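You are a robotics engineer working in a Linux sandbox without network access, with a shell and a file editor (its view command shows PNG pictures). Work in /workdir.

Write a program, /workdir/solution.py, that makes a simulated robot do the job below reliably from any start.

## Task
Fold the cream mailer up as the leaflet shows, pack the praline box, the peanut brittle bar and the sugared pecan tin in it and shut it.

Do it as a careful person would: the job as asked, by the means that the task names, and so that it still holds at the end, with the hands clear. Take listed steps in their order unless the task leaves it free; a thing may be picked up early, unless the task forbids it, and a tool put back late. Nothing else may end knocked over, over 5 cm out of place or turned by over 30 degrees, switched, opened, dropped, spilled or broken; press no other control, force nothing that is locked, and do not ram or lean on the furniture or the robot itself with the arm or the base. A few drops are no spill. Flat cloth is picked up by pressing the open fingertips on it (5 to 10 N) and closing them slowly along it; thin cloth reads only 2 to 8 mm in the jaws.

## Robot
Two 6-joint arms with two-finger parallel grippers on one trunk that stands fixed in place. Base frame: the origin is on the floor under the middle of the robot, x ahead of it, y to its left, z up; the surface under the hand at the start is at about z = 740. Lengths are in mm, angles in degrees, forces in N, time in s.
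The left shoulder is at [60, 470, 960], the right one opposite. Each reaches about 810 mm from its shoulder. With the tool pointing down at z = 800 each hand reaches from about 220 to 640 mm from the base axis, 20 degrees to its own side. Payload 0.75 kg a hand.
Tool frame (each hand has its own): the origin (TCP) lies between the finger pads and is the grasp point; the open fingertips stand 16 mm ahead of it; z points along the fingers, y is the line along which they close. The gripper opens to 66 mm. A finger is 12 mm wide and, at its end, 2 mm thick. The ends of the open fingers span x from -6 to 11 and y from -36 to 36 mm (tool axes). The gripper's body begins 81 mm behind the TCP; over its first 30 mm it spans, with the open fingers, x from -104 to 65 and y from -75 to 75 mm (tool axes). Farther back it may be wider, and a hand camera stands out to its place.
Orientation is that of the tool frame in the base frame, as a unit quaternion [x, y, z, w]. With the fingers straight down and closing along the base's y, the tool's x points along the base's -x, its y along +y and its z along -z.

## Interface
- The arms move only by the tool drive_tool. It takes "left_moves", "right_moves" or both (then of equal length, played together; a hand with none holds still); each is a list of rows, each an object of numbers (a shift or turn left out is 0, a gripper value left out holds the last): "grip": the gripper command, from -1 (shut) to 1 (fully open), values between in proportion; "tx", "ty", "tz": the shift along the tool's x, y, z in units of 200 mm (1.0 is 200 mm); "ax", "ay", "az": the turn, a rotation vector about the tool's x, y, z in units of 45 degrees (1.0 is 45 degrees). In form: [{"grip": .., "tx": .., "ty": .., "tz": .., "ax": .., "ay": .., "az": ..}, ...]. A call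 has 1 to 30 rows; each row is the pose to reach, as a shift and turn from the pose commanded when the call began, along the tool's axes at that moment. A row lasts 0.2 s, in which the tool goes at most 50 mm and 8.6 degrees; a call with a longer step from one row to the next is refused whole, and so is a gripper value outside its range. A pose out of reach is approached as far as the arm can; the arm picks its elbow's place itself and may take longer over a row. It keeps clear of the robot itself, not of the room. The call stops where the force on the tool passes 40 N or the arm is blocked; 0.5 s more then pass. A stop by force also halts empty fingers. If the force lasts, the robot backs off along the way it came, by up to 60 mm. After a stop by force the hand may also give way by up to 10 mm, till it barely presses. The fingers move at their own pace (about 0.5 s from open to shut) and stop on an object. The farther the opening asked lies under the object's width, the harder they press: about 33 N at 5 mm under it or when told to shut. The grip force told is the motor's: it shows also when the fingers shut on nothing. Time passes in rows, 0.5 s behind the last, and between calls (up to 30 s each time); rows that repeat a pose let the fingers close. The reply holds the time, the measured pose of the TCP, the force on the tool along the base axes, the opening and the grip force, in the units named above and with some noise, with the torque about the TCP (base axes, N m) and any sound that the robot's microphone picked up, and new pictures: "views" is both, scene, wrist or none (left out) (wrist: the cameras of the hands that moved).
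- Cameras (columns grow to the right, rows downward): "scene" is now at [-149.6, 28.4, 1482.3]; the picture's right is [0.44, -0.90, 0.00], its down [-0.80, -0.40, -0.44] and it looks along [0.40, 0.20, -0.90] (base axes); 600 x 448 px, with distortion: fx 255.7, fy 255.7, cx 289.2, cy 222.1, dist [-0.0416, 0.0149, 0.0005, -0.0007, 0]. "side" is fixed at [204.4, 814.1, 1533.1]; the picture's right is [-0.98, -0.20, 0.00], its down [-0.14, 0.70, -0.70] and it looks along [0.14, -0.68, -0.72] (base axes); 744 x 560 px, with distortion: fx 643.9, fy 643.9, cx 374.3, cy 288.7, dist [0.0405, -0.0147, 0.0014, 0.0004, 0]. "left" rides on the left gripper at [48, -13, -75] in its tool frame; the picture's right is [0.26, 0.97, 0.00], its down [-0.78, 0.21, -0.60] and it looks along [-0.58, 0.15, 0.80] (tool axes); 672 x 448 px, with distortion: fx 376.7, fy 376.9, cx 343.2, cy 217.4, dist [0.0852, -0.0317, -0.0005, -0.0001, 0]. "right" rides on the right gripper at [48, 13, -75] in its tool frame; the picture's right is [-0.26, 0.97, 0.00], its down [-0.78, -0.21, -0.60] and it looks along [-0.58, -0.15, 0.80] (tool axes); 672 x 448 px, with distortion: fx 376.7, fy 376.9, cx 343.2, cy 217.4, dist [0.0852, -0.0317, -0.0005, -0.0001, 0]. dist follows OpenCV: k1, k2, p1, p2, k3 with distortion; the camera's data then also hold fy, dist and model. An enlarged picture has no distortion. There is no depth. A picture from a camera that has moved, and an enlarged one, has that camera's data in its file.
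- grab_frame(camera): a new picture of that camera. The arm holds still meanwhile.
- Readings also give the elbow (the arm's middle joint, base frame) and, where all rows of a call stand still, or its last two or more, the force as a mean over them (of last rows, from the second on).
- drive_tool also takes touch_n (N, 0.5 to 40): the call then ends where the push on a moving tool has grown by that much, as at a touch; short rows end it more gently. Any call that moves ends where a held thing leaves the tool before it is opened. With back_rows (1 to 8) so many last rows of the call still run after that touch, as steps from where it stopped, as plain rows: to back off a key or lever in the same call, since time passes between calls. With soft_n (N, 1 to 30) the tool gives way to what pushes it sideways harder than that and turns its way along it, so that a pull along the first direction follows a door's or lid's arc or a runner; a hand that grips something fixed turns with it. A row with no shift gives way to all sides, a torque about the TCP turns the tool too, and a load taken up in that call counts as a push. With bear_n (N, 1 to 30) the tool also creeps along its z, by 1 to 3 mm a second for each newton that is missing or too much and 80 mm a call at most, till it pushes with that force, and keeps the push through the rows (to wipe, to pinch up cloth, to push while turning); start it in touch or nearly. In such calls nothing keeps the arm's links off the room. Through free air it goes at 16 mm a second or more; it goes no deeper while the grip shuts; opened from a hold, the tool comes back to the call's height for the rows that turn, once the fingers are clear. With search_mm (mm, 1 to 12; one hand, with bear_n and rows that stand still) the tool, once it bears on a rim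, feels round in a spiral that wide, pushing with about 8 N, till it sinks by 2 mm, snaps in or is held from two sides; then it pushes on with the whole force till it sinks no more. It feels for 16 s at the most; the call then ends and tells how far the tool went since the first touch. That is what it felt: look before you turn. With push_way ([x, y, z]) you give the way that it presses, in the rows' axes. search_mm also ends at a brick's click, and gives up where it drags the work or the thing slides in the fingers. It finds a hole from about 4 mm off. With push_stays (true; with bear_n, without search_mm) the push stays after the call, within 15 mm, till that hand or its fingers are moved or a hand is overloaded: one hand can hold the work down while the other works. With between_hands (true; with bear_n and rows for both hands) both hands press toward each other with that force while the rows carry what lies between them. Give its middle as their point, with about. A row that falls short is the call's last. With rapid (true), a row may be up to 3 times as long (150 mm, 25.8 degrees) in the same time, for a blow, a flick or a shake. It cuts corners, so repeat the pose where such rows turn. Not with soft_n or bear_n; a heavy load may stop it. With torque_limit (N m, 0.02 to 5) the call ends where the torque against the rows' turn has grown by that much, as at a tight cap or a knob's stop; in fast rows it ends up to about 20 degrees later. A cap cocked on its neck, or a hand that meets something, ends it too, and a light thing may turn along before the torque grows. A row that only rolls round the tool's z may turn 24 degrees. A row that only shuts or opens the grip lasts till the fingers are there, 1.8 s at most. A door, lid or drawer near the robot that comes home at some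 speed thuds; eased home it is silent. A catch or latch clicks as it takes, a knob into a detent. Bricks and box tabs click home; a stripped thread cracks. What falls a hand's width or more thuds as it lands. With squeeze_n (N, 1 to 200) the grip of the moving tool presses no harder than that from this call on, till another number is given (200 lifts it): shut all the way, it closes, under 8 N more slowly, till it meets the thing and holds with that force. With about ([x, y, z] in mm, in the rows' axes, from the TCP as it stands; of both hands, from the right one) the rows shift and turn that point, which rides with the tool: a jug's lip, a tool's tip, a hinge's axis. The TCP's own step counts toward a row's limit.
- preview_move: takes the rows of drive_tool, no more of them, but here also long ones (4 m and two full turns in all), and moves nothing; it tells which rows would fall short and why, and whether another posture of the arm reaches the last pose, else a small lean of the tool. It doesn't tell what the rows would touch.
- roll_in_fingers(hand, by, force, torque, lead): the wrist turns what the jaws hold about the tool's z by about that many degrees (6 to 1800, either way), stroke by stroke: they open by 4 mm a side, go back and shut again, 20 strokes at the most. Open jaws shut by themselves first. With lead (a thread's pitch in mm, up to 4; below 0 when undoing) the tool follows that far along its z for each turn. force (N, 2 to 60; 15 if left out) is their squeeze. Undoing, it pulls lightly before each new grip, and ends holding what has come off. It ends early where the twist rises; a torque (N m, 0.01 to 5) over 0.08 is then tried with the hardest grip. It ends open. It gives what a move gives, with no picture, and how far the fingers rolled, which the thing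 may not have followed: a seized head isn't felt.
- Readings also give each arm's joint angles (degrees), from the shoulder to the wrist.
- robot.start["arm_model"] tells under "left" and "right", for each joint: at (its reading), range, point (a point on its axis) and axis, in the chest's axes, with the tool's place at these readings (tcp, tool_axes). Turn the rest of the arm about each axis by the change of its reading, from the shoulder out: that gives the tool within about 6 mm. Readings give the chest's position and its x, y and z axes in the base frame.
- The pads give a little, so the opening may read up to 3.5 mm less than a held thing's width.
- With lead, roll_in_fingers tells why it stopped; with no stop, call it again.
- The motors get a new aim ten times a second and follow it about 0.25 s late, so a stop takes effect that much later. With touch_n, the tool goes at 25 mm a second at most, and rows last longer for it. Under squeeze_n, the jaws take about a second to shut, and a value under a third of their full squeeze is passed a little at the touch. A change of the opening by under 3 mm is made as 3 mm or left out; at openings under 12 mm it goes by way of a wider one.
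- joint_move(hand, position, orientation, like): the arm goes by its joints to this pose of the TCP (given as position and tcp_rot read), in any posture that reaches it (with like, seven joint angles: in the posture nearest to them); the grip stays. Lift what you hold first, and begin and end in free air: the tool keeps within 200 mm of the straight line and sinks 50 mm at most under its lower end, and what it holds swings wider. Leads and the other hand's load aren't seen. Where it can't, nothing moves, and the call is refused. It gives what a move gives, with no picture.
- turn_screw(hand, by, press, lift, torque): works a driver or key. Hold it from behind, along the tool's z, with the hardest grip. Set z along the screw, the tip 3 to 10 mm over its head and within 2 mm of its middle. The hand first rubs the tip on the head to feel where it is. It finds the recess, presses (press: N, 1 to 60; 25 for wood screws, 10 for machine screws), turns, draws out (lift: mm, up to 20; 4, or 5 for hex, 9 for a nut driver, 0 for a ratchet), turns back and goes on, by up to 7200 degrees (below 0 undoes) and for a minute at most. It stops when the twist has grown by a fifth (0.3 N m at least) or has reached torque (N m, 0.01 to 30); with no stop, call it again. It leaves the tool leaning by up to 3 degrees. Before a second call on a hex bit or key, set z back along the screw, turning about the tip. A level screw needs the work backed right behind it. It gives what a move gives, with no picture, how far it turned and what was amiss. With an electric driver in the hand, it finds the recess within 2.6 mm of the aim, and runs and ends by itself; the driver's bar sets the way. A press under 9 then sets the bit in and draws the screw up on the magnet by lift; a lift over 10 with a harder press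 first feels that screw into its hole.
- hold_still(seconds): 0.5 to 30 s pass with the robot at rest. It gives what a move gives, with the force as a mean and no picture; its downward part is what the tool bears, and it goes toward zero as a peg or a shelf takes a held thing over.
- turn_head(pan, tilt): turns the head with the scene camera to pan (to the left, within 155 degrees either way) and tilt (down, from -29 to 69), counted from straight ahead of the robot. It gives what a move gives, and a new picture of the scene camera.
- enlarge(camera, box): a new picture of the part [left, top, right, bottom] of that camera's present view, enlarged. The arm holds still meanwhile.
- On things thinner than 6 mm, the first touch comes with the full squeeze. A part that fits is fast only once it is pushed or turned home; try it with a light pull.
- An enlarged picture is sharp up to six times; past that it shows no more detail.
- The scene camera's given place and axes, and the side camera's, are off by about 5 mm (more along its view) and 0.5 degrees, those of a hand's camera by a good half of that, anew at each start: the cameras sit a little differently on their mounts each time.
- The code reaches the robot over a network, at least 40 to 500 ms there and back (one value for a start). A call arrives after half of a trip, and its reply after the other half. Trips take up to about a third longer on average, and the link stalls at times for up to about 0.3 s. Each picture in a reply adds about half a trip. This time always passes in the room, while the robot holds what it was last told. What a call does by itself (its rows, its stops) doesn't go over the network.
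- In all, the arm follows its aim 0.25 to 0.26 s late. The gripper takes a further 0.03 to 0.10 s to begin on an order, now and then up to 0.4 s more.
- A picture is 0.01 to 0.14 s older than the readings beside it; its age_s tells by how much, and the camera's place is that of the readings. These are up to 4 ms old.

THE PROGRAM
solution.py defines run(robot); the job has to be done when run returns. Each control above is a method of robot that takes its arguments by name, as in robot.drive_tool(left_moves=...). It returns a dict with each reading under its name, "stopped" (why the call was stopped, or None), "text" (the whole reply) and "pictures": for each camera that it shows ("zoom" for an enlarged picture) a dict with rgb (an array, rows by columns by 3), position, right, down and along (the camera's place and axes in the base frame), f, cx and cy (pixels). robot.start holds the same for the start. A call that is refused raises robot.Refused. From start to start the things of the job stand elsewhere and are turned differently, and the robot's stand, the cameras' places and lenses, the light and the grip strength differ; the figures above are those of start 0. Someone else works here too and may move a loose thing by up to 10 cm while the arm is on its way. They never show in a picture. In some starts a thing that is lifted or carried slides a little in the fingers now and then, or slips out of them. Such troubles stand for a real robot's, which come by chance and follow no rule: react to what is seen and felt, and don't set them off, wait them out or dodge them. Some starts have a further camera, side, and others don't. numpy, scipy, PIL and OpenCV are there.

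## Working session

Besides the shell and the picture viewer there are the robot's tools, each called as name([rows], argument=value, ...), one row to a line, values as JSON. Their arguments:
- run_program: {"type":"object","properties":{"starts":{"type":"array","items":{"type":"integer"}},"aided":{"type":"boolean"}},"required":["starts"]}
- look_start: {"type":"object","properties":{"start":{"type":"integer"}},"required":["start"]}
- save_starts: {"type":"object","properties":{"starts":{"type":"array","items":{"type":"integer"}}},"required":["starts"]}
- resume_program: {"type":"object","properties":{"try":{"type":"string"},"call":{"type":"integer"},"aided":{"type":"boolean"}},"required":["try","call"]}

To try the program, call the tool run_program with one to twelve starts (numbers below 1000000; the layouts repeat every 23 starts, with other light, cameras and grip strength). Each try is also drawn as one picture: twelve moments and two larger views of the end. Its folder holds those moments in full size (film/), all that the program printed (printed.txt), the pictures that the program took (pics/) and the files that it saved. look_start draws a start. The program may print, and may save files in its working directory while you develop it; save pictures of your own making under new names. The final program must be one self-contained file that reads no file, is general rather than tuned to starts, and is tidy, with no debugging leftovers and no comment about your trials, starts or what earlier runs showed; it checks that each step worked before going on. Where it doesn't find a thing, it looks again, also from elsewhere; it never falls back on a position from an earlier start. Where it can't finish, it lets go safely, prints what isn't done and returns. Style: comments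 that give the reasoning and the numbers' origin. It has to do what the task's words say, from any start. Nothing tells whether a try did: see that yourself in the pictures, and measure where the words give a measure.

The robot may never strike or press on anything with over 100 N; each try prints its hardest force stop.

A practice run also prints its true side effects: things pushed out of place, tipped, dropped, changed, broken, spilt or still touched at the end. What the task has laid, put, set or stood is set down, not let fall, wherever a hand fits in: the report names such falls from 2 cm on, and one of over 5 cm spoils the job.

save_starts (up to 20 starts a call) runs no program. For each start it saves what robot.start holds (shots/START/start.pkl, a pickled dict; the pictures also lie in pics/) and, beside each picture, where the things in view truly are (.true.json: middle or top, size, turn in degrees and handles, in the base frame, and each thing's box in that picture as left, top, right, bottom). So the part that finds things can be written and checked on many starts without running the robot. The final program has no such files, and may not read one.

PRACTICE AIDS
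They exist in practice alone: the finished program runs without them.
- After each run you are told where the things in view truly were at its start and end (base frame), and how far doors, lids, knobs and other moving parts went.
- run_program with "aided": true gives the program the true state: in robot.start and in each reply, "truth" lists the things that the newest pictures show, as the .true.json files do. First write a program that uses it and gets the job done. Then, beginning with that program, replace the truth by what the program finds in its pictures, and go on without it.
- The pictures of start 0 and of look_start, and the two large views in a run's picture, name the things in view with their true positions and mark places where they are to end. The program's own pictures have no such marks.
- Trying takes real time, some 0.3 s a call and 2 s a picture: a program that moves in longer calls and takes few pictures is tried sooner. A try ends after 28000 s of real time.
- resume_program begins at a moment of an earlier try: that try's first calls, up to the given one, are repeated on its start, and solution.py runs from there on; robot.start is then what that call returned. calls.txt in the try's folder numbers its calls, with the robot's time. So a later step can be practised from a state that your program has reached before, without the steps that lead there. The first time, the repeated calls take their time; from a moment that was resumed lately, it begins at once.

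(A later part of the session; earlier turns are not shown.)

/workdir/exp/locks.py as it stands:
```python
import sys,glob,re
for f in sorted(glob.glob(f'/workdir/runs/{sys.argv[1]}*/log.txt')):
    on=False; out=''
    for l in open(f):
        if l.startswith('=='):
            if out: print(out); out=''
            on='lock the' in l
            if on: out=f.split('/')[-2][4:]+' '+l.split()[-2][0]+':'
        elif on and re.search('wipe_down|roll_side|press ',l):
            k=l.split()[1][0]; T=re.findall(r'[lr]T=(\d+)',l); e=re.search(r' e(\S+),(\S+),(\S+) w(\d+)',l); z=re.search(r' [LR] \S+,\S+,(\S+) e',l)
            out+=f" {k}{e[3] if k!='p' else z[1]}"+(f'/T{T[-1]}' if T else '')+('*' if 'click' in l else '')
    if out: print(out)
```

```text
truly, at the start (base frame, mm): cream mailer middle [423.0, 87.0, 741.0], turned 103.0 degrees; praline box middle [403.0, 437.0, 748.0], turned 63.0 degrees; cream mailer inside top [419.0, 86.0, 743.0], turned 103.0 degrees; peanut brittle bar middle [350.0, -135.0, 748.0], turned -164.0 degrees; sugared pecan tin middle [234.0, -153.0, 748.0], turned -90.0 degrees; cream mailer right inner wall middle [381.0, 276.0, 741.0], turned to -0.0 degrees (shut 90.0, open 0.0); cream mailer right wall top middle [388.0, 243.0, 741.0], turned to -0.0 degrees (shut 90.0, open 0.0); cream mailer left lid wing middle [301.0, -48.0, 741.0], turned to 0.0 degrees (shut 90.0, open 0.0); cream mailer right outer wall middle [396.0, 209.0, 741.0], turned to -0.0 degrees (shut 90.0, open 0.0); cream mailer left back ear middle [375.0, -35.0, 741.0], turned to 0.0 degrees (shut 90.0, open 0.0); cream mailer right front ear middle [471.0, 209.0, 741.0], turned to -0.0 degrees (shut 90.0, open 0.0); cream mailer right back ear middle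 [327.0, 177.0, 741.0], turned to 0.0 degrees (shut 90.0, open 0.0); cream mailer left wall top middle [458.0, -69.0, 741.0], turned to -0.0 degrees (shut 90.0, open 0.0); cream mailer left inner wall middle [465.0, -102.0, 741.0], turned to -0.0 degrees (shut 90.0, open 0.0); cream mailer left outer wall middle [450.0, -35.0, 741.0], turned to -0.0 degrees (shut 90.0, open 0.0); cream mailer lid middle [277.0, 54.0, 741.0], turned to -0.0 degrees (shut 90.0, open 0.0)
truly, at the end (base frame, mm): cream mailer middle [367.0, -5.0, 741.0], turned -91.0 degrees; praline box middle [377.0, -7.0, 751.0], turned -92.0 degrees; cream mailer inside top [371.0, -5.0, 743.0], turned -91.0 degrees; peanut brittle bar middle [373.0, -4.0, 767.0], turned -91.0 degrees; sugared pecan tin middle [373.0, -6.0, 783.0], turned -64.0 degrees; cream mailer right wall top middle [365.0, -96.0, 805.0], turned to 89.4 degrees (shut 90.0, open 0.0); cream mailer left wall top middle [369.0, 85.0, 805.0], turned to 88.5 degrees (shut 90.0, open 0.0); cream mailer right front ear middle [340.0, -95.0, 772.0], turned to 89.3 degrees (shut 90.0, open 0.0); cream mailer right outer wall middle [365.0, -99.0, 773.0], turned to 89.6 degrees (shut 90.0, open 0.0); cream mailer left front ear middle [344.0, 85.0, 772.0], turned to 89.3 degrees (shut 90.0, open 0.0); cream mailer right inner wall middle [365.0, -92.0, 774.0], turned to 89.9 degrees (shut 90.0, open 0.0); cream mailer left outer wall middle [370.0, 88.0, 773.0], turned to 89.6 degrees (shut 90.0, open 0.0)
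truly, parts that move: cream mailer right inner wall turns from 90 (shut) to 0 (open) degrees: -0 at the start, -0 to 110.8 on the way, 89.9 at the end; cream mailer right wall top turns from 90 (shut) to 0 (open) degrees: -0 at the start, -0 to 94.1 on the way, 89.4 at the end; cream mailer left lid wing turns from 90 (shut) to 0 (open) degrees: 0 at the start, -1.4 to 159.4 on the way, 93.8 at the end; cream mailer right outer wall turns from 90 (shut) to 0 (open) degrees: -0 at the start, -0 to 90.4 on the way, 89.6 at the end; cream mailer left back ear turns from 90 (shut) to 0 (open) degrees: 0 at the start, -9.1 to 132.7 on the way, 89.3 at the end; cream mailer right front ear turns from 90 (shut) to 0 (open) degrees: -0 at the start, -6.9 to 143.2 on the way, 89.3 at the end; cream mailer right back ear turns from 90 (shut) to 0 (open) degrees: 0 at the start, -1.2 to 134.5 on the way, 89.3 at the end; cream mailer left wall top turns from 90 (shut) to 0 (open) degrees: -0 at the start, -0.1 to 93.1 on the way, 88.5 at the end
again: crease the left side #490
The mailer is folded, packed and shut.

start 116: the program ran to its end; ended at 1213 s after 725 calls; force stops 0; side effects: none; picture: runs/075_start116/film.png
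truly, at the start (base frame, mm): cream mailer middle [366.0, -117.0, 741.0], turned -70.0 degrees; praline box middle [508.0, 364.0, 748.0], turned 168.0 degrees; cream mailer inside top [370.0, -116.0, 743.0], turned -70.0 degrees; peanut brittle bar middle [544.0, -358.0, 748.0], turned 175.0 degrees; sugared pecan tin middle [301.0, -341.0, 748.0], turned -105.0 degrees; cream mailer left wall top middle [313.0, 34.0, 741.0], turned to -0.0 degrees (shut 90.0, open 0.0); cream mailer left inner wall middle [302.0, 66.0, 741.0], turned to -0.0 degrees (shut 90.0, open 0.0); cream mailer left outer wall middle [325.0, 1.0, 741.0], turned to -0.0 degrees (shut 90.0, open 0.0); cream mailer left back ear middle [399.0, 10.0, 741.0], turned to 0.0 degrees (shut 90.0, open 0.0); cream mailer left lid wing middle [471.0, 31.0, 741.0], turned to 0.0 degrees (shut 90.0, open 0.0); cream mailer left front ear middle [260.0, -39.0, 741.0], turned to -0.0 degrees (shut 90.0, open 0.0); cream mailer right front ear middle [333.0, -244.0, 741.0], turned to -0.0 degrees (shut 90.0, open 0.0); cream mailer back wall middle [438.0, -92.0, 741.0], turned to -0.0 degrees (shut 90.0, open 0.0); cream mailer right outer wall middle [408.0, -235.0, 741.0], turned to -0.0 degrees (shut 90.0, open 0.0); cream mailer right wall top middle [420.0, -268.0, 741.0], turned to -0.0 degrees (shut 90.0, open 0.0); cream mailer right inner wall middle [431.0, -300.0, 741.0], turned to -0.0 degrees (shut 90.0, open 0.0)
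truly, at the end (base frame, mm): cream mailer middle [372.0, 3.0, 741.0], turned -88.0 degrees; praline box middle [382.0, 3.0, 751.0], turned 93.0 degrees; cream mailer inside top [376.0, 3.0, 743.0], turned -88.0 degrees; peanut brittle bar middle [377.0, 0.0, 767.0], turned -89.0 degrees; sugared pecan tin middle [378.0, 1.0, 783.0], turned -82.0 degrees; cream mailer left wall top middle [368.0, 93.0, 805.0], turned to 88.5 degrees (shut 90.0, open 0.0); cream mailer right wall top middle [375.0, -88.0, 805.0], turned to 89.4 degrees (shut 90.0, open 0.0); cream mailer left front ear middle [343.0, 92.0, 772.0], turned to 89.3 degrees (shut 90.0, open 0.0); cream mailer left outer wall middle [368.0, 96.0, 773.0], turned to 89.6 degrees (shut 90.0, open 0.0); cream mailer right front ear middle [350.0, -89.0, 772.0], turned to 89.3 degrees (shut 90.0, open 0.0); cream mailer right outer wall middle [375.0, -91.0, 773.0], turned to 89.6 degrees (shut 90.0, open 0.0)
truly, parts that move: cream mailer left wall top turns from 90 (shut) to 0 (open) degrees: -0 at the start, -0 to 91.8 on the way, 88.5 at the end; cream mailer left inner wall turns from 90 (shut) to 0 (open) degrees: -0 at the start, -0 to 104.2 on the way, 90.9 at the end; cream mailer left outer wall turns from 90 (shut) to 0 (open) degrees: -0 at the start, -0 to 90.2 on the way, 89.6 at the end; cream mailer left back ear turns from 90 (shut) to 0 (open) degrees: 0 at the start, -8.6 to 136.4 on the way, 89.3 at the end; cream mailer left lid wing turns from 90 (shut) to 0 (open) degrees: 0 at the start, 0 to 160.7 on the way, 94.9 at the end; cream mailer left front ear turns from 90 (shut) to 0 (open) degrees: -0 at the start, -11.5 to 140.7 on the way, 89.3 at the end; cream mailer right front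 ear turns from 90 (shut) to 0 (open) degrees: -0 at the start, -11.5 to 135.8 on the way, 89.3 at the end; cream mailer back wall turns from 90 (shut) to 0 (open) degrees: -0 at the start, -0 to 140.4 on the way, 91 at the end
again: crease the back wall #145
Trying to pack the praline box: the arm was stopped in row 5 (left hand): the held thing left the tool; the commanded pose is now the measured one
again: pack the praline box #531
The mailer is folded, packed and shut.

start 117: the program ran to its end; ended at 1119 s after 745 calls; force stops 0; side effects: none; picture: runs/075_start117/film.png
truly, at the start (base frame, mm): cream mailer middle [393.0, 25.0, 741.0], turned -55.0 degrees; praline box middle [513.0, 268.0, 748.0], turned -62.0 degrees; cream mailer inside top [397.0, 27.0, 743.0], turned -55.0 degrees; peanut brittle bar middle [635.0, -218.0, 748.0], turned 145.0 degrees; sugared pecan tin middle [400.0, -270.0, 748.0], turned -157.0 degrees; cream mailer left outer wall middle [321.0, 127.0, 741.0], turned to -0.0 degrees (shut 90.0, open 0.0); cream mailer left wall top middle [301.0, 156.0, 741.0], turned to -0.0 degrees (shut 90.0, open 0.0); cream mailer left back ear middle [391.0, 157.0, 741.0], turned to 0.0 degrees (shut 90.0, open 0.0); cream mailer left inner wall middle [281.0, 183.0, 741.0], turned to -0.0 degrees (shut 90.0, open 0.0); cream mailer left front ear middle [270.0, 71.0, 741.0], turned to -0.0 degrees (shut 90.0, open 0.0); cream mailer back wall middle [455.0, 69.0, 741.0], turned to -0.0 degrees (shut 90.0, open 0.0); cream mailer left lid wing middle [454.0, 196.0, 741.0], turned to 0.0 degrees (shut 90.0, open 0.0); cream mailer front wall middle [332.0, -18.0, 741.0], turned to 0.0 degrees (shut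 90.0, open 0.0); cream mailer lid middle [515.0, 112.0, 741.0], turned to -0.0 degrees (shut 90.0, open 0.0); cream mailer right front ear middle [396.0, -106.0, 741.0], turned to -0.0 degrees (shut 90.0, open 0.0); cream mailer right back ear middle [517.0, -21.0, 741.0], turned to 0.0 degrees (shut 90.0, open 0.0)
truly, at the end (base frame, mm): cream mailer middle [378.0, -2.0, 741.0], turned -90.0 degrees; praline box middle [390.0, -1.0, 751.0], turned -89.0 degrees; cream mailer inside top [382.0, -1.0, 743.0], turned -90.0 degrees; peanut brittle bar middle [387.0, 4.0, 767.0], turned -90.0 degrees; sugared pecan tin middle [386.0, 0.0, 783.0], turned -98.0 degrees; cream mailer left wall top middle [377.0, 89.0, 805.0], turned to 88.4 degrees (shut 90.0, open 0.0); cream mailer right wall top middle [379.0, -92.0, 805.0], turned to 89.3 degrees (shut 90.0, open 0.0); cream mailer right front ear middle [353.0, -92.0, 772.0], turned to 89.3 degrees (shut 90.0, open 0.0); cream mailer left front ear middle [352.0, 88.0, 772.0], turned to 89.3 degrees (shut 90.0, open 0.0); cream mailer left outer wall middle [377.0, 92.0, 773.0], turned to 89.6 degrees (shut 90.0, open 0.0); cream mailer right outer wall middle [379.0, -95.0, 773.0], turned to 89.6 degrees (shut 90.0, open 0.0); cream mailer left inner wall middle [377.0, 85.0, 774.0], turned to 91.0 degrees (shut 90.0, open 0.0); cream mailer right inner wall middle [379.0, -88.0, 774.0], turned to 90.0 degrees (shut 90.0, open 0.0)
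truly, parts that move: cream mailer left outer wall turns from 90 (shut) to 0 (open) degrees: -0 at the start, -0 to 90.5 on the way, 89.6 at the end; cream mailer left wall top turns from 90 (shut) to 0 (open) degrees: -0 at the start, -0 to 94.7 on the way, 88.4 at the end; cream mailer left back ear turns from 90 (shut) to 0 (open) degrees: 0 at the start, -9.9 to 136.9 on the way, 89.3 at the end; cream mailer left inner wall turns from 90 (shut) to 0 (open) degrees: -0 at the start, -0 to 109.5 on the way, 91 at the end; cream mailer left front ear turns from 90 (shut) to 0 (open) degrees: -0 at the start, -20.5 to 138.2 on the way, 89.3 at the end; cream mailer back wall turns from 90 (shut) to 0 (open) degrees: -0 at the start, -0 to 141 on the way, 91 at the end; cream mailer left lid wing turns from 90 (shut) to 0 (open) degrees: 0 at the start, 0 to 160.8 on the way, 94.7 at the end; cream mailer front wall turns from 90 (shut) to 0 (open) degrees: 0 at the start, 0 to 143.8 on the way, 89.3 at the end
The mailer is folded, packed and shut.

start 118: the program ran to its end; ended at 1001 s after 694 calls; force stops 0; side effects: none; picture: runs/075_start118/film.png
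truly, at the start (base frame, mm): cream mailer middle [372.0, 39.0, 741.0], turned -96.0 degrees; praline box middle [592.0, 386.0, 748.0], turned 170.0 degrees; cream mailer inside top [376.0, 38.0, 743.0], turned -96.0 degrees; peanut brittle bar middle [656.0, -143.0, 748.0], turned 159.0 degrees; sugared pecan tin middle [379.0, -303.0, 748.0], turned -49.0 degrees; cream mailer left wall top middle [388.0, 198.0, 741.0], turned to -0.0 degrees (shut 90.0, open 0.0); cream mailer left inner wall middle [391.0, 231.0, 741.0], turned to -0.0 degrees (shut 90.0, open 0.0); cream mailer left outer wall middle [385.0, 163.0, 741.0], turned to -0.0 degrees (shut 90.0, open 0.0); cream mailer left front ear middle [310.0, 154.0, 741.0], turned to -0.0 degrees (shut 90.0, open 0.0); cream mailer left back ear middle [456.0, 140.0, 741.0], turned to 0.0 degrees (shut 90.0, open 0.0); cream mailer right wall top middle [356.0, -120.0, 741.0], turned to -0.0 degrees (shut 90.0, open 0.0); cream mailer right inner wall middle [353.0, -154.0, 741.0], turned to -0.0 degrees (shut 90.0, open 0.0); cream mailer right outer wall middle [360.0, -86.0, 741.0], turned to -0.0 degrees (shut 90.0, open 0.0); cream mailer front wall middle [297.0, 46.0, 741.0], turned to -0.0 degrees (shut 90.0, open 0.0); cream mailer right front ear middle [288.0, -63.0, 741.0], turned to -0.0 degrees (shut 90.0, open 0.0); cream mailer left lid wing middle [530.0, 128.0, 741.0], turned to 0.0 degrees (shut 90.0, open 0.0)
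truly, at the end (base frame, mm): cream mailer middle [379.0, -1.0, 741.0], turned -90.0 degrees; praline box middle [390.0, 1.0, 751.0], turned 90.0 degrees; peanut brittle bar middle [383.0, 1.0, 767.0], turned -90.0 degrees; sugared pecan tin middle [384.0, 1.0, 783.0], turned 13.0 degrees; cream mailer left wall top middle [379.0, 89.0, 805.0], turned to 88.4 degrees (shut 90.0, open 0.0); cream mailer right wall top middle [378.0, -92.0, 805.0], turned to 89.3 degrees (shut 90.0, open 0.0); cream mailer left front ear middle [354.0, 89.0, 772.0], turned to 89.3 degrees (shut 90.0, open 0.0); cream mailer right front ear middle [353.0, -91.0, 772.0], turned to 89.3 degrees (shut 90.0, open 0.0); cream mailer left outer wall middle [379.0, 92.0, 773.0], turned to 89.6 degrees (shut 90.0, open 0.0); cream mailer right outer wall middle [378.0, -95.0, 773.0], turned to 89.6 degrees (shut 90.0, open 0.0)
truly, parts that move: cream mailer left wall top turns from 90 (shut) to 0 (open) degrees: -0 at the start, -0.2 to 92.1 on the way, 88.4 at the end; cream mailer left inner wall turns from 90 (shut) to 0 (open) degrees: -0 at the start, -0 to 110 on the way, 90.9 at the end; cream mailer left outer wall turns from 90 (shut) to 0 (open) degrees: -0 at the start, -0 to 90.5 on the way, 89.6 at the end; cream mailer left front ear turns from 90 (shut) to 0 (open) degrees: -0 at the start, -13.5 to 142.8 on the way, 89.3 at the end; cream mailer left back ear turns from 90 (shut) to 0 (open) degrees: 0 at the start, -8.2 to 135.9 on the way, 89.3 at the end; cream mailer right wall top turns from 90 (shut) to 0 (open) degrees: -0 at the start, -0 to 90.3 on the way, 89.3 at the end; cream mailer right inner wall turns from 90 (shut) to 0 (open) degrees: -0 at the start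, -0 to 109.2 on the way, 90 at the end; cream mailer right outer wall turns from 90 (shut) to 0 (open) degrees: -0 at the start, -0 to 90.4 on the way, 89.6 at the end
again: crease the left side #378
The mailer is folded, packed and shut.

start 119: the program ran to its end; ended at 1012 s after 638 calls; force stops 0; side effects: none; picture: runs/075_start119/film.png
truly, at the start (base frame, mm): cream mailer middle [353.0, -24.0, 741.0], turned -94.0 degrees; praline box middle [559.0, 249.0, 748.0], turned 8.0 degrees; cream mailer inside top [357.0, -25.0, 743.0], turned -94.0 degrees; peanut brittle bar middle [390.0, -325.0, 748.0], turned 33.0 degrees; sugared pecan tin middle [629.0, -235.0, 748.0], turned 49.0 degrees; cream mailer left outer wall middle [361.0, 100.0, 741.0], turned to -0.0 degrees (shut 90.0, open 0.0); cream mailer left front ear middle [287.0, 89.0, 741.0], turned to -0.0 degrees (shut 90.0, open 0.0); cream mailer left wall top middle [363.0, 135.0, 741.0], turned to -0.0 degrees (shut 90.0, open 0.0); cream mailer left back ear middle [434.0, 80.0, 741.0], turned to 0.0 degrees (shut 90.0, open 0.0); cream mailer left inner wall middle [366.0, 169.0, 741.0], turned to -0.0 degrees (shut 90.0, open 0.0); cream mailer front wall middle [278.0, -20.0, 741.0], turned to -0.0 degrees (shut 90.0, open 0.0); cream mailer back wall middle [429.0, -29.0, 741.0], turned to -0.0 degrees (shut 90.0, open 0.0); cream mailer left lid wing middle [508.0, 70.0, 741.0], turned to 0.0 degrees (shut 90.0, open 0.0); cream mailer lid middle [503.0, -34.0, 741.0], turned to -0.0 degrees (shut 90.0, open 0.0); cream mailer right inner wall middle [341.0, -218.0, 741.0], turned to -0.0 degrees (shut 90.0, open 0.0); cream mailer right wall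 top middle [343.0, -184.0, 741.0], turned to -0.0 degrees (shut 90.0, open 0.0)
truly, at the end (base frame, mm): cream mailer middle [368.0, 2.0, 741.0], turned -89.0 degrees; praline box middle [378.0, 4.0, 751.0], turned -89.0 degrees; cream mailer inside top [372.0, 2.0, 743.0], turned -89.0 degrees; peanut brittle bar middle [373.0, 3.0, 767.0], turned 90.0 degrees; sugared pecan tin middle [372.0, 3.0, 783.0], turned 118.0 degrees; cream mailer left wall top middle [366.0, 92.0, 805.0], turned to 88.4 degrees (shut 90.0, open 0.0); cream mailer right wall top middle [369.0, -88.0, 805.0], turned to 89.3 degrees (shut 90.0, open 0.0); cream mailer left front ear middle [341.0, 92.0, 772.0], turned to 89.3 degrees (shut 90.0, open 0.0); cream mailer left outer wall middle [366.0, 96.0, 773.0], turned to 89.6 degrees (shut 90.0, open 0.0); cream mailer right front ear middle [343.0, -88.0, 772.0], turned to 89.3 degrees (shut 90.0, open 0.0)
truly, parts that move: cream mailer left outer wall turns from 90 (shut) to 0 (open) degrees: -0 at the start, -0 to 90.4 on the way, 89.6 at the end; cream mailer left front ear turns from 90 (shut) to 0 (open) degrees: -0 at the start, -8.9 to 143.6 on the way, 89.3 at the end; cream mailer left wall top turns from 90 (shut) to 0 (open) degrees: -0 at the start, -0 to 94 on the way, 88.4 at the end; cream mailer left back ear turns from 90 (shut) to 0 (open) degrees: 0 at the start, -7.8 to 137.7 on the way, 89.3 at the end; cream mailer left inner wall turns from 90 (shut) to 0 (open) degrees: -0 at the start, -0 to 108.8 on the way, 91 at the end; cream mailer front wall turns from 90 (shut) to 0 (open) degrees: -0 at the start, -0 to 139.2 on the way, 89.3 at the end; cream mailer back wall turns from 90 (shut) to 0 (open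) degrees: -0 at the start, -0 to 140.1 on the way, 91 at the end; cream mailer left lid wing turns from 90 (shut) to 0 (open) degrees: 0 at the start, -1.1 to 160.3 on the way, 94.5 at the end
The mailer is folded, packed and shut.

start 120: the program ran to its end; ended at 1339 s after 839 calls; force stops 0; side effects: none; picture: runs/075_start120/film.png
truly, at the start (base frame, mm): cream mailer middle [356.0, 12.0, 741.0], turned -109.0 degrees; praline box middle [561.0, 233.0, 748.0], turned 77.0 degrees; cream mailer inside top [360.0, 10.0, 743.0], turned -109.0 degrees; peanut brittle bar middle [530.0, -249.0, 748.0], turned 124.0 degrees; sugared pecan tin middle [449.0, -355.0, 748.0], turned 42.0 degrees; cream mailer left front ear middle [321.0, 138.0, 741.0], turned to -0.0 degrees (shut 90.0, open 0.0); cream mailer left outer wall middle [396.0, 130.0, 741.0], turned to -0.0 degrees (shut 90.0, open 0.0); cream mailer front wall middle [285.0, 36.0, 741.0], turned to 0.0 degrees (shut 90.0, open 0.0); cream mailer left wall top middle [407.0, 163.0, 741.0], turned to -0.0 degrees (shut 90.0, open 0.0); cream mailer left back ear middle [461.0, 91.0, 741.0], turned to 0.0 degrees (shut 90.0, open 0.0); cream mailer back wall middle [428.0, -13.0, 741.0], turned to -0.0 degrees (shut 90.0, open 0.0); cream mailer left inner wall middle [418.0, 195.0, 741.0], turned to -0.0 degrees (shut 90.0, open 0.0); cream mailer right inner wall middle [295.0, -172.0, 741.0], turned to -0.0 degrees (shut 90.0, open 0.0); cream mailer right back ear middle [392.0, -115.0, 741.0], turned to 0.0 degrees (shut 90.0, open 0.0); cream mailer right wall top middle [305.0, -140.0, 741.0], turned to -0.0 degrees (shut 90.0, open 0.0); cream mailer right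 front ear middle [252.0, -68.0, 741.0], turned to -0.0 degrees (shut 90.0, open 0.0)
truly, at the end (base frame, mm): cream mailer middle [375.0, 1.0, 741.0], turned -90.0 degrees; praline box middle [387.0, 0.0, 751.0], turned 91.0 degrees; cream mailer inside top [379.0, 1.0, 743.0], turned -90.0 degrees; peanut brittle bar middle [381.0, 5.0, 767.0], turned -90.0 degrees; sugared pecan tin middle [381.0, 2.0, 783.0], turned 117.0 degrees; cream mailer right wall top middle [375.0, -89.0, 805.0], turned to 89.4 degrees (shut 90.0, open 0.0); cream mailer left wall top middle [375.0, 91.0, 805.0], turned to 88.4 degrees (shut 90.0, open 0.0); cream mailer right front ear middle [350.0, -89.0, 772.0], turned to 89.3 degrees (shut 90.0, open 0.0); cream mailer right outer wall middle [375.0, -93.0, 773.0], turned to 89.6 degrees (shut 90.0, open 0.0); cream mailer right inner wall middle [375.0, -86.0, 774.0], turned to 89.9 degrees (shut 90.0, open 0.0); cream mailer left front ear middle [350.0, 91.0, 772.0], turned to 89.3 degrees (shut 90.0, open 0.0)
truly, parts that move: cream mailer left front ear turns from 90 (shut) to 0 (open) degrees: -0 at the start, -11.9 to 141.5 on the way, 89.3 at the end; cream mailer left outer wall turns from 90 (shut) to 0 (open) degrees: -0 at the start, -0 to 90.4 on the way, 89.6 at the end; cream mailer front wall turns from 90 (shut) to 0 (open) degrees: 0 at the start, 0 to 140.6 on the way, 89.3 at the end; cream mailer left wall top turns from 90 (shut) to 0 (open) degrees: -0 at the start, -0.1 to 92.9 on the way, 88.4 at the end; cream mailer left back ear turns from 90 (shut) to 0 (open) degrees: 0 at the start, -8.5 to 137.3 on the way, 89.3 at the end; cream mailer back wall turns from 90 (shut) to 0 (open) degrees: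 -0 at the start, -0 to 140.4 on the way, 91.1 at the end; cream mailer left inner wall turns from 90 (shut) to 0 (open) degrees: -0 at the start, -0.1 to 110.2 on the way, 90.9 at the end; cream mailer right inner wall turns from 90 (shut) to 0 (open) degrees: -0 at the start, -0 to 110.9 on the way, 89.9 at the end
again: crease the back wall #120
again: lock the right side #347
again: lock the right side #407
again: shut the lid #796
The mailer is folded, packed and shut.

start 121: the program ran to its end; ended at 1110 s after 775 calls; force stops 0; side effects: none; picture: runs/075_start121/film.png
truly, at the start (base frame, mm): cream mailer middle [323.0, 45.0, 741.0], turned -109.0 degrees; praline box middle [503.0, 301.0, 748.0], turned -162.0 degrees; cream mailer inside top [327.0, 44.0, 743.0], turned -109.0 degrees; peanut brittle bar middle [404.0, -244.0, 748.0], turned -141.0 degrees; sugared pecan tin middle [536.0, -156.0, 748.0], turned -4.0 degrees; cream mailer right back ear middle [358.0, -82.0, 741.0], turned to 0.0 degrees (shut 90.0, open 0.0); cream mailer right wall top middle [272.0, -106.0, 741.0], turned to -0.0 degrees (shut 90.0, open 0.0); cream mailer right inner wall middle [261.0, -138.0, 741.0], turned to -0.0 degrees (shut 90.0, open 0.0); cream mailer right outer wall middle [283.0, -73.0, 741.0], turned to -0.0 degrees (shut 90.0, open 0.0); cream mailer right lid wing middle [430.0, -102.0, 741.0], turned to 0.0 degrees (shut 90.0, open 0.0); cream mailer left front ear middle [289.0, 172.0, 741.0], turned to -0.0 degrees (shut 90.0, open 0.0); cream mailer left outer wall middle [364.0, 163.0, 741.0], turned to -0.0 degrees (shut 90.0, open 0.0); cream mailer left wall top middle [375.0, 196.0, 741.0], turned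 to -0.0 degrees (shut 90.0, open 0.0); cream mailer front wall middle [252.0, 69.0, 741.0], turned to -0.0 degrees (shut 90.0, open 0.0); cream mailer right front ear middle [218.0, -34.0, 741.0], turned to -0.0 degrees (shut 90.0, open 0.0); cream mailer left inner wall middle [386.0, 228.0, 741.0], turned to -0.0 degrees (shut 90.0, open 0.0)
truly, at the end (base frame, mm): cream mailer middle [370.0, 5.0, 741.0], turned -90.0 degrees; praline box middle [382.0, 7.0, 751.0], turned 91.0 degrees; cream mailer inside top [374.0, 5.0, 743.0], turned -90.0 degrees; peanut brittle bar middle [376.0, 7.0, 767.0], turned -90.0 degrees; sugared pecan tin middle [377.0, 5.0, 783.0], turned 53.0 degrees; cream mailer left wall top middle [370.0, 95.0, 805.0], turned to 88.2 degrees (shut 90.0, open 0.0); cream mailer right wall top middle [370.0, -85.0, 805.0], turned to 89.3 degrees (shut 90.0, open 0.0); cream mailer left front ear middle [345.0, 95.0, 772.0], turned to 89.3 degrees (shut 90.0, open 0.0); cream mailer left outer wall middle [370.0, 98.0, 773.0], turned to 89.6 degrees (shut 90.0, open 0.0); cream mailer left inner wall middle [370.0, 91.0, 774.0], turned to 91.1 degrees (shut 90.0, open 0.0)
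truly, parts that move: cream mailer right back ear turns from 90 (shut) to 0 (open) degrees: 0 at the start, -1.2 to 136.2 on the way, 89.3 at the end; cream mailer right wall top turns from 90 (shut) to 0 (open) degrees: -0 at the start, -0 to 90.9 on the way, 89.3 at the end; cream mailer right inner wall turns from 90 (shut) to 0 (open) degrees: -0 at the start, -0 to 110.3 on the way, 90 at the end; cream mailer right outer wall turns from 90 (shut) to 0 (open) degrees: -0 at the start, -0 to 90.4 on the way, 89.6 at the end; cream mailer right lid wing turns from 90 (shut) to 0 (open) degrees: 0 at the start, -0.3 to 163.4 on the way, 93 at the end; cream mailer left front ear turns from 90 (shut) to 0 (open) degrees: -0 at the start, -16.5 to 138.4 on the way, 89.3 at the end; cream mailer left outer wall turns from 90 (shut) to 0 (open) degrees: -0 at the start, -0 to 90.5 on the way, 89.6 at the end; cream mailer left wall top turns from 90 (shut) to 0 (open) degrees: -0 at the start, -0 to 91.9 on the way, 88.2 at the end
again: crease the back wall #195
The mailer is folded, packed and shut.

start 122: the program ran to its end; ended at 1038 s after 735 calls; force stops 0; side effects: none; picture: runs/075_start122/film.png
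truly, at the start (base frame, mm): cream mailer middle [337.0, -65.0, 741.0], turned -52.0 degrees; praline box middle [584.0, 300.0, 748.0], turned 10.0 degrees; cream mailer inside top [340.0, -62.0, 743.0], turned -52.0 degrees; peanut brittle bar middle [504.0, -276.0, 748.0], turned 68.0 degrees; sugared pecan tin middle [394.0, -312.0, 748.0], turned 43.0 degrees; cream mailer right front ear middle [346.0, -196.0, 741.0], turned to -0.0 degrees (shut 90.0, open 0.0); cream mailer right wall top middle [435.0, -191.0, 741.0], turned to -0.0 degrees (shut 90.0, open 0.0); cream mailer right inner wall middle [456.0, -218.0, 741.0], turned to -0.0 degrees (shut 90.0, open 0.0); cream mailer right outer wall middle [414.0, -164.0, 741.0], turned to -0.0 degrees (shut 90.0, open 0.0); cream mailer left back ear middle [329.0, 66.0, 741.0], turned to 0.0 degrees (shut 90.0, open 0.0); cream mailer left lid wing middle [390.0, 109.0, 741.0], turned to 0.0 degrees (shut 90.0, open 0.0); cream mailer left outer wall middle [261.0, 34.0, 741.0], turned to -0.0 degrees (shut 90.0, open 0.0); cream mailer left wall top middle [239.0, 61.0, 741.0], turned to -0.0 degrees (shut 90.0, open 0.0); cream mailer back wall middle [397.0, -18.0, 741.0], turned to -0.0 degrees (shut 90.0, open 0.0); cream mailer right back ear middle [462.0, -106.0, 741.0], turned to 0.0 degrees (shut 90.0, open 0.0); cream mailer lid middle [455.0, 27.0, 741.0], turned to -0.0 degrees (shut 90.0, open 0.0)
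truly, at the end (base frame, mm): cream mailer middle [376.0, -5.0, 741.0], turned -89.0 degrees; praline box middle [386.0, -8.0, 751.0], turned -89.0 degrees; cream mailer inside top [380.0, -5.0, 743.0], turned -89.0 degrees; peanut brittle bar middle [381.0, -3.0, 767.0], turned 90.0 degrees; sugared pecan tin middle [383.0, -4.0, 783.0], turned 114.0 degrees; cream mailer left wall top middle [375.0, 86.0, 805.0], turned to 88.5 degrees (shut 90.0, open 0.0); cream mailer right wall top middle [377.0, -95.0, 805.0], turned to 89.3 degrees (shut 90.0, open 0.0); cream mailer left front ear middle [350.0, 85.0, 772.0], turned to 89.3 degrees (shut 90.0, open 0.0); cream mailer right front ear middle [352.0, -95.0, 772.0], turned to 89.3 degrees (shut 90.0, open 0.0); cream mailer left outer wall middle [375.0, 89.0, 773.0], turned to 89.6 degrees (shut 90.0, open 0.0); cream mailer right outer wall middle [377.0, -98.0, 773.0], turned to 89.6 degrees (shut 90.0, open 0.0)
truly, parts that move: cream mailer right front ear turns from 90 (shut) to 0 (open) degrees: -0 at the start, -7.4 to 142.5 on the way, 89.3 at the end; cream mailer right wall top turns from 90 (shut) to 0 (open) degrees: -0 at the start, -0.1 to 91.6 on the way, 89.3 at the end; cream mailer right inner wall turns from 90 (shut) to 0 (open) degrees: -0 at the start, -0 to 110.5 on the way, 90.1 at the end; cream mailer right outer wall turns from 90 (shut) to 0 (open) degrees: -0 at the start, -0 to 90.4 on the way, 89.6 at the end; cream mailer left back ear turns from 90 (shut) to 0 (open) degrees: 0 at the start, -9.4 to 135.6 on the way, 89.3 at the end; cream mailer left lid wing turns from 90 (shut) to 0 (open) degrees: 0 at the start, -0.1 to 162.3 on the way, 95.3 at the end; cream mailer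 left outer wall turns from 90 (shut) to 0 (open) degrees: -0 at the start, -0 to 90.4 on the way, 89.6 at the end; cream mailer left wall top turns from 90 (shut) to 0 (open) degrees: -0 at the start, -0 to 94.4 on the way, 88.5 at the end
The mailer is folded, packed and shut.

start 123: the program ran to its end; ended at 1371 s after 748 calls; force stops 0; side effects: none; picture: runs/075_start123/film.png
truly, at the start (base frame, mm): cream mailer middle [345.0, -20.0, 741.0], turned -82.0 degrees; praline box middle [389.0, 372.0, 748.0], turned 133.0 degrees; cream mailer inside top [349.0, -19.0, 743.0], turned -82.0 degrees; peanut brittle bar middle [514.0, -241.0, 748.0], turned -21.0 degrees; sugared pecan tin middle [386.0, -298.0, 748.0], turned -5.0 degrees; cream mailer right wall top middle [368.0, -178.0, 741.0], turned to -0.0 degrees (shut 90.0, open 0.0); cream mailer right inner wall middle [373.0, -212.0, 741.0], turned to -0.0 degrees (shut 90.0, open 0.0); cream mailer right outer wall middle [363.0, -144.0, 741.0], turned to -0.0 degrees (shut 90.0, open 0.0); cream mailer right back ear middle [434.0, -117.0, 741.0], turned to 0.0 degrees (shut 90.0, open 0.0); cream mailer right front ear middle [288.0, -138.0, 741.0], turned to -0.0 degrees (shut 90.0, open 0.0); cream mailer left wall top middle [322.0, 138.0, 741.0], turned to -0.0 degrees (shut 90.0, open 0.0); cream mailer left outer wall middle [327.0, 104.0, 741.0], turned to -0.0 degrees (shut 90.0, open 0.0); cream mailer left inner wall middle [317.0, 172.0, 741.0], turned to -0.0 degrees (shut 90.0, open 0.0); cream mailer left back ear middle [402.0, 99.0, 741.0], turned to 0.0 degrees (shut 90.0, open 0.0); cream mailer left front ear middle [256.0, 77.0, 741.0],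 turned to -0.0 degrees (shut 90.0, open 0.0); cream mailer right lid wing middle [507.0, -102.0, 741.0], turned to 0.0 degrees (shut 90.0, open 0.0)
truly, at the end (base frame, mm): cream mailer middle [372.0, 3.0, 741.0], turned -87.0 degrees; praline box middle [382.0, 3.0, 751.0], turned 93.0 degrees; cream mailer inside top [376.0, 4.0, 743.0], turned -87.0 degrees; peanut brittle bar middle [377.0, 5.0, 767.0], turned 93.0 degrees; sugared pecan tin middle [377.0, 3.0, 783.0], turned 61.0 degrees; cream mailer left wall top middle [367.0, 94.0, 805.0], turned to 88.4 degrees (shut 90.0, open 0.0); cream mailer right wall top middle [376.0, -87.0, 805.0], turned to 89.3 degrees (shut 90.0, open 0.0); cream mailer left outer wall middle [367.0, 97.0, 773.0], turned to 89.6 degrees (shut 90.0, open 0.0); cream mailer left front ear middle [342.0, 92.0, 772.0], turned to 89.3 degrees (shut 90.0, open 0.0); cream mailer right front ear middle [351.0, -88.0, 772.0], turned to 89.3 degrees (shut 90.0, open 0.0)
truly, parts that move: cream mailer right wall top turns from 90 (shut) to 0 (open) degrees: -0 at the start, -0 to 91.2 on the way, 89.3 at the end; cream mailer right inner wall turns from 90 (shut) to 0 (open) degrees: -0 at the start, -0.1 to 109 on the way, 90 at the end; cream mailer right outer wall turns from 90 (shut) to 0 (open) degrees: -0 at the start, -0 to 90.4 on the way, 89.6 at the end; cream mailer right back ear turns from 90 (shut) to 0 (open) degrees: 0 at the start, -1.2 to 137.2 on the way, 89.3 at the end; cream mailer right front ear turns from 90 (shut) to 0 (open) degrees: -0 at the start, -5.6 to 146.9 on the way, 89.3 at the end; cream mailer left wall top turns from 90 (shut) to 0 (open) degrees: -0 at the start, -0 to 90.9 on the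 way, 88.4 at the end; cream mailer left outer wall turns from 90 (shut) to 0 (open) degrees: -0 at the start, -0 to 90.5 on the way, 89.6 at the end; cream mailer left inner wall turns from 90 (shut) to 0 (open) degrees: -0 at the start, -0 to 103.2 on the way, 90.9 at the end
again: crease the back wall #143
again: crease the back wall #179
The mailer is folded, packed and shut.
```

```bash
cd /workdir && python exp/locks.py 075 2>&1 | head -60; cat exp/ends.py; tail -n 12 runs/075_start120/log.txt | cut -c1-400
```

```text
start112 r: r6/T76 w2/T70 w-2 w-2/T74 w-2 w-3/T81* w-0 w0
start112 r: r6 w2 w-2 w-2 w-3/T83 w-4 w-7 w-1 w-0 p65/T91 p65
start112 r: r0 w-0 w-0 w-0 w-1/T93 w-2 w-4 w-7 w-1 w-1 p65 p65
start112 l: r7/T90 w1/T73 w-1/T80 w-1 w-2/T82 w-3 w-6 w-1/T84 w-1 p65/T91 p65
start112 l: r-0 w-1 w-1/T94 w-3 w-4 w-6 w-1 w-0 p65 p65
start113 r: r6/T75 w1/T70 w-2/T79 w-2* w0/T81 w0 p66/T93
start113 l: r5/T75 w2/T70 w-2 w-2/T74 w-2 w-3/T80* w-0 w-0 p65/T91
start114 r: r5/T75 w1/T69 w-2/T75 w-2/T80* w0 w0 p65/T94
start114 l: r6/T84 w1/T70 w-1/T80* w0 w0 p65/T91
start115 r: r6/T75 w2/T69 w-2/T77 w-3/T81* w0 w0 p65/T94
start115 l: r6/T85 w1/T71 w-1/T79 w-1* w0 w-1 p65/T91
start116 r: r6/T71 w2/T74 w-3/T78 w-3/T81* w0 w0 p65/T92
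start116 l: r6/T73 w1/T76 w-2/T80* w0 w0 p65/T91
start117 r: r6/T78 w1/T70 w-2/T76 w-3/T78 w-3/T80 w-4* w0/T82 w-0 p66/T92
start117 l: r5/T71 w1 w-2/T73 w-2/T77 w-3/T80* w0 w0 p66/T94
start118 r: r5/T69 w-0 w-1/T76 w-2/T81* w0 w0 p65/T90
start118 l: r6/T79 w1/T70 w-3/T80* w0 w0 p65/T91
start119 r: r7/T87 w1/T70 w-1/T80* w-0 w-0 p65
start119 l: r6/T84 w2/T71 w-2/T78 w-3/T81* w-0 w-0 p65/T91
start120 r: r6/T73 w1/T69 w-2/T74 w-3/T80* w1 w0
start120 r: r4 w1 w-1 w-2 w-3 w-6 w-0 w-1 p65/T91 p65/T95
start120 r: r1 w-1 w-1 w-1 w-3 w-6 w0 w-0 p65 p65
start120 l: r5/T78 w0/T70 w-1/T76 w-1 w-2/T80* w0 w0 p65/T92
start121 r: r6/T80 w1/T70 w-2/T75 w-2/T80* w0 w-1 p64/T91
start121 l: r5/T79 w1/T70 w-2/T76 w-2/T79 w-4* w-0 w-0 p65/T91
start122 r: r6/T73 w2/T70 w-2/T73 w-2/T80 w-3* w-0 w-0 p65/T91
start122 l: r6/T80 w0/T70 w-1/T80 w-2* w0 w0 p66/T91
start123 r: r4/T71 w1 w-2/T77 w-3/T81* w-0 w-0 p64/T91
start123 l: r6/T81 w0/T77 w-1/T80* w-0 w-0 p66/T91
import sys,glob,cv2,numpy as np
ims=[]
for d in sorted(glob.glob(f'/workdir/runs/{sys.argv[1]}_*')):
    L=sorted(glob.glob(d+'/pics/*_left.png'),key=lambda f:int(f.split('/')[-1].split('_')[0]))[-1]; Zm=sorted(glob.glob(d+'/pics/*_zoom.png'),key=lambda f:int(f.split('/')[-1].split('_')[0]))[-1]
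    a=cv2.resize(cv2.imread(L)[90:350,200:500],(208,180)); z=cv2.imread(Zm); h,w=z.shape[:2]; z=cv2.resize(z[int(h*.35):int(h*.95),int(w*.2):int(w*.8)],(208,180))
    o=np.hstack([a,z]); cv2.putText(o,d.split('start')[1],(3,15),0,.55,(0,255,255),2); ims.append(o)
while len(ims)%3: ims.append(0*ims[0])
cv2.imwrite('/workdir/tmp/a.png',np.vstack([np.hstack(ims[i:i+3]) for i in range(0,len(ims),3)]))
  #810 tuck_in L 1,-14,127 e1,-0,0 w55 |
  #812 tuck_in L 0,-17,108 e0,0,-4 w52 | K=86 D=41
  #814 tuck_in L 0,-8,103 e0,3,1 w38 | K=119 D=45
  #816 tuck_in L -1,-18,84 e-1,4,2 w35 | K=122 D=59
  #818 tuck_in L -2,-33,82 e-2,6,1 w66 | K=109
  #820 tuck_in L -2,-40,78 e-2,3,-1 w66 | K=105 D=69
  #822 tuck_in L -2,-42,74 e-2,4,-1 w66 | K=98 D=80
  #824 tuck_in L -3,-44,64 e-3,3,-0 w65 | D=92 K=88
  #827 tuck_in L -1,-44,112 e-1,3,1 w66 |
  #836 check_lid L -195,-39,194 e1,-0,0 w66 |
  #839 SEE q0.94 [367.9  -3. ] -90.3 D94 K79 rW111 ERR [-1.1  0.3] 0.2 K-9 rW+16 (2s)
END t1339 real 1901
```

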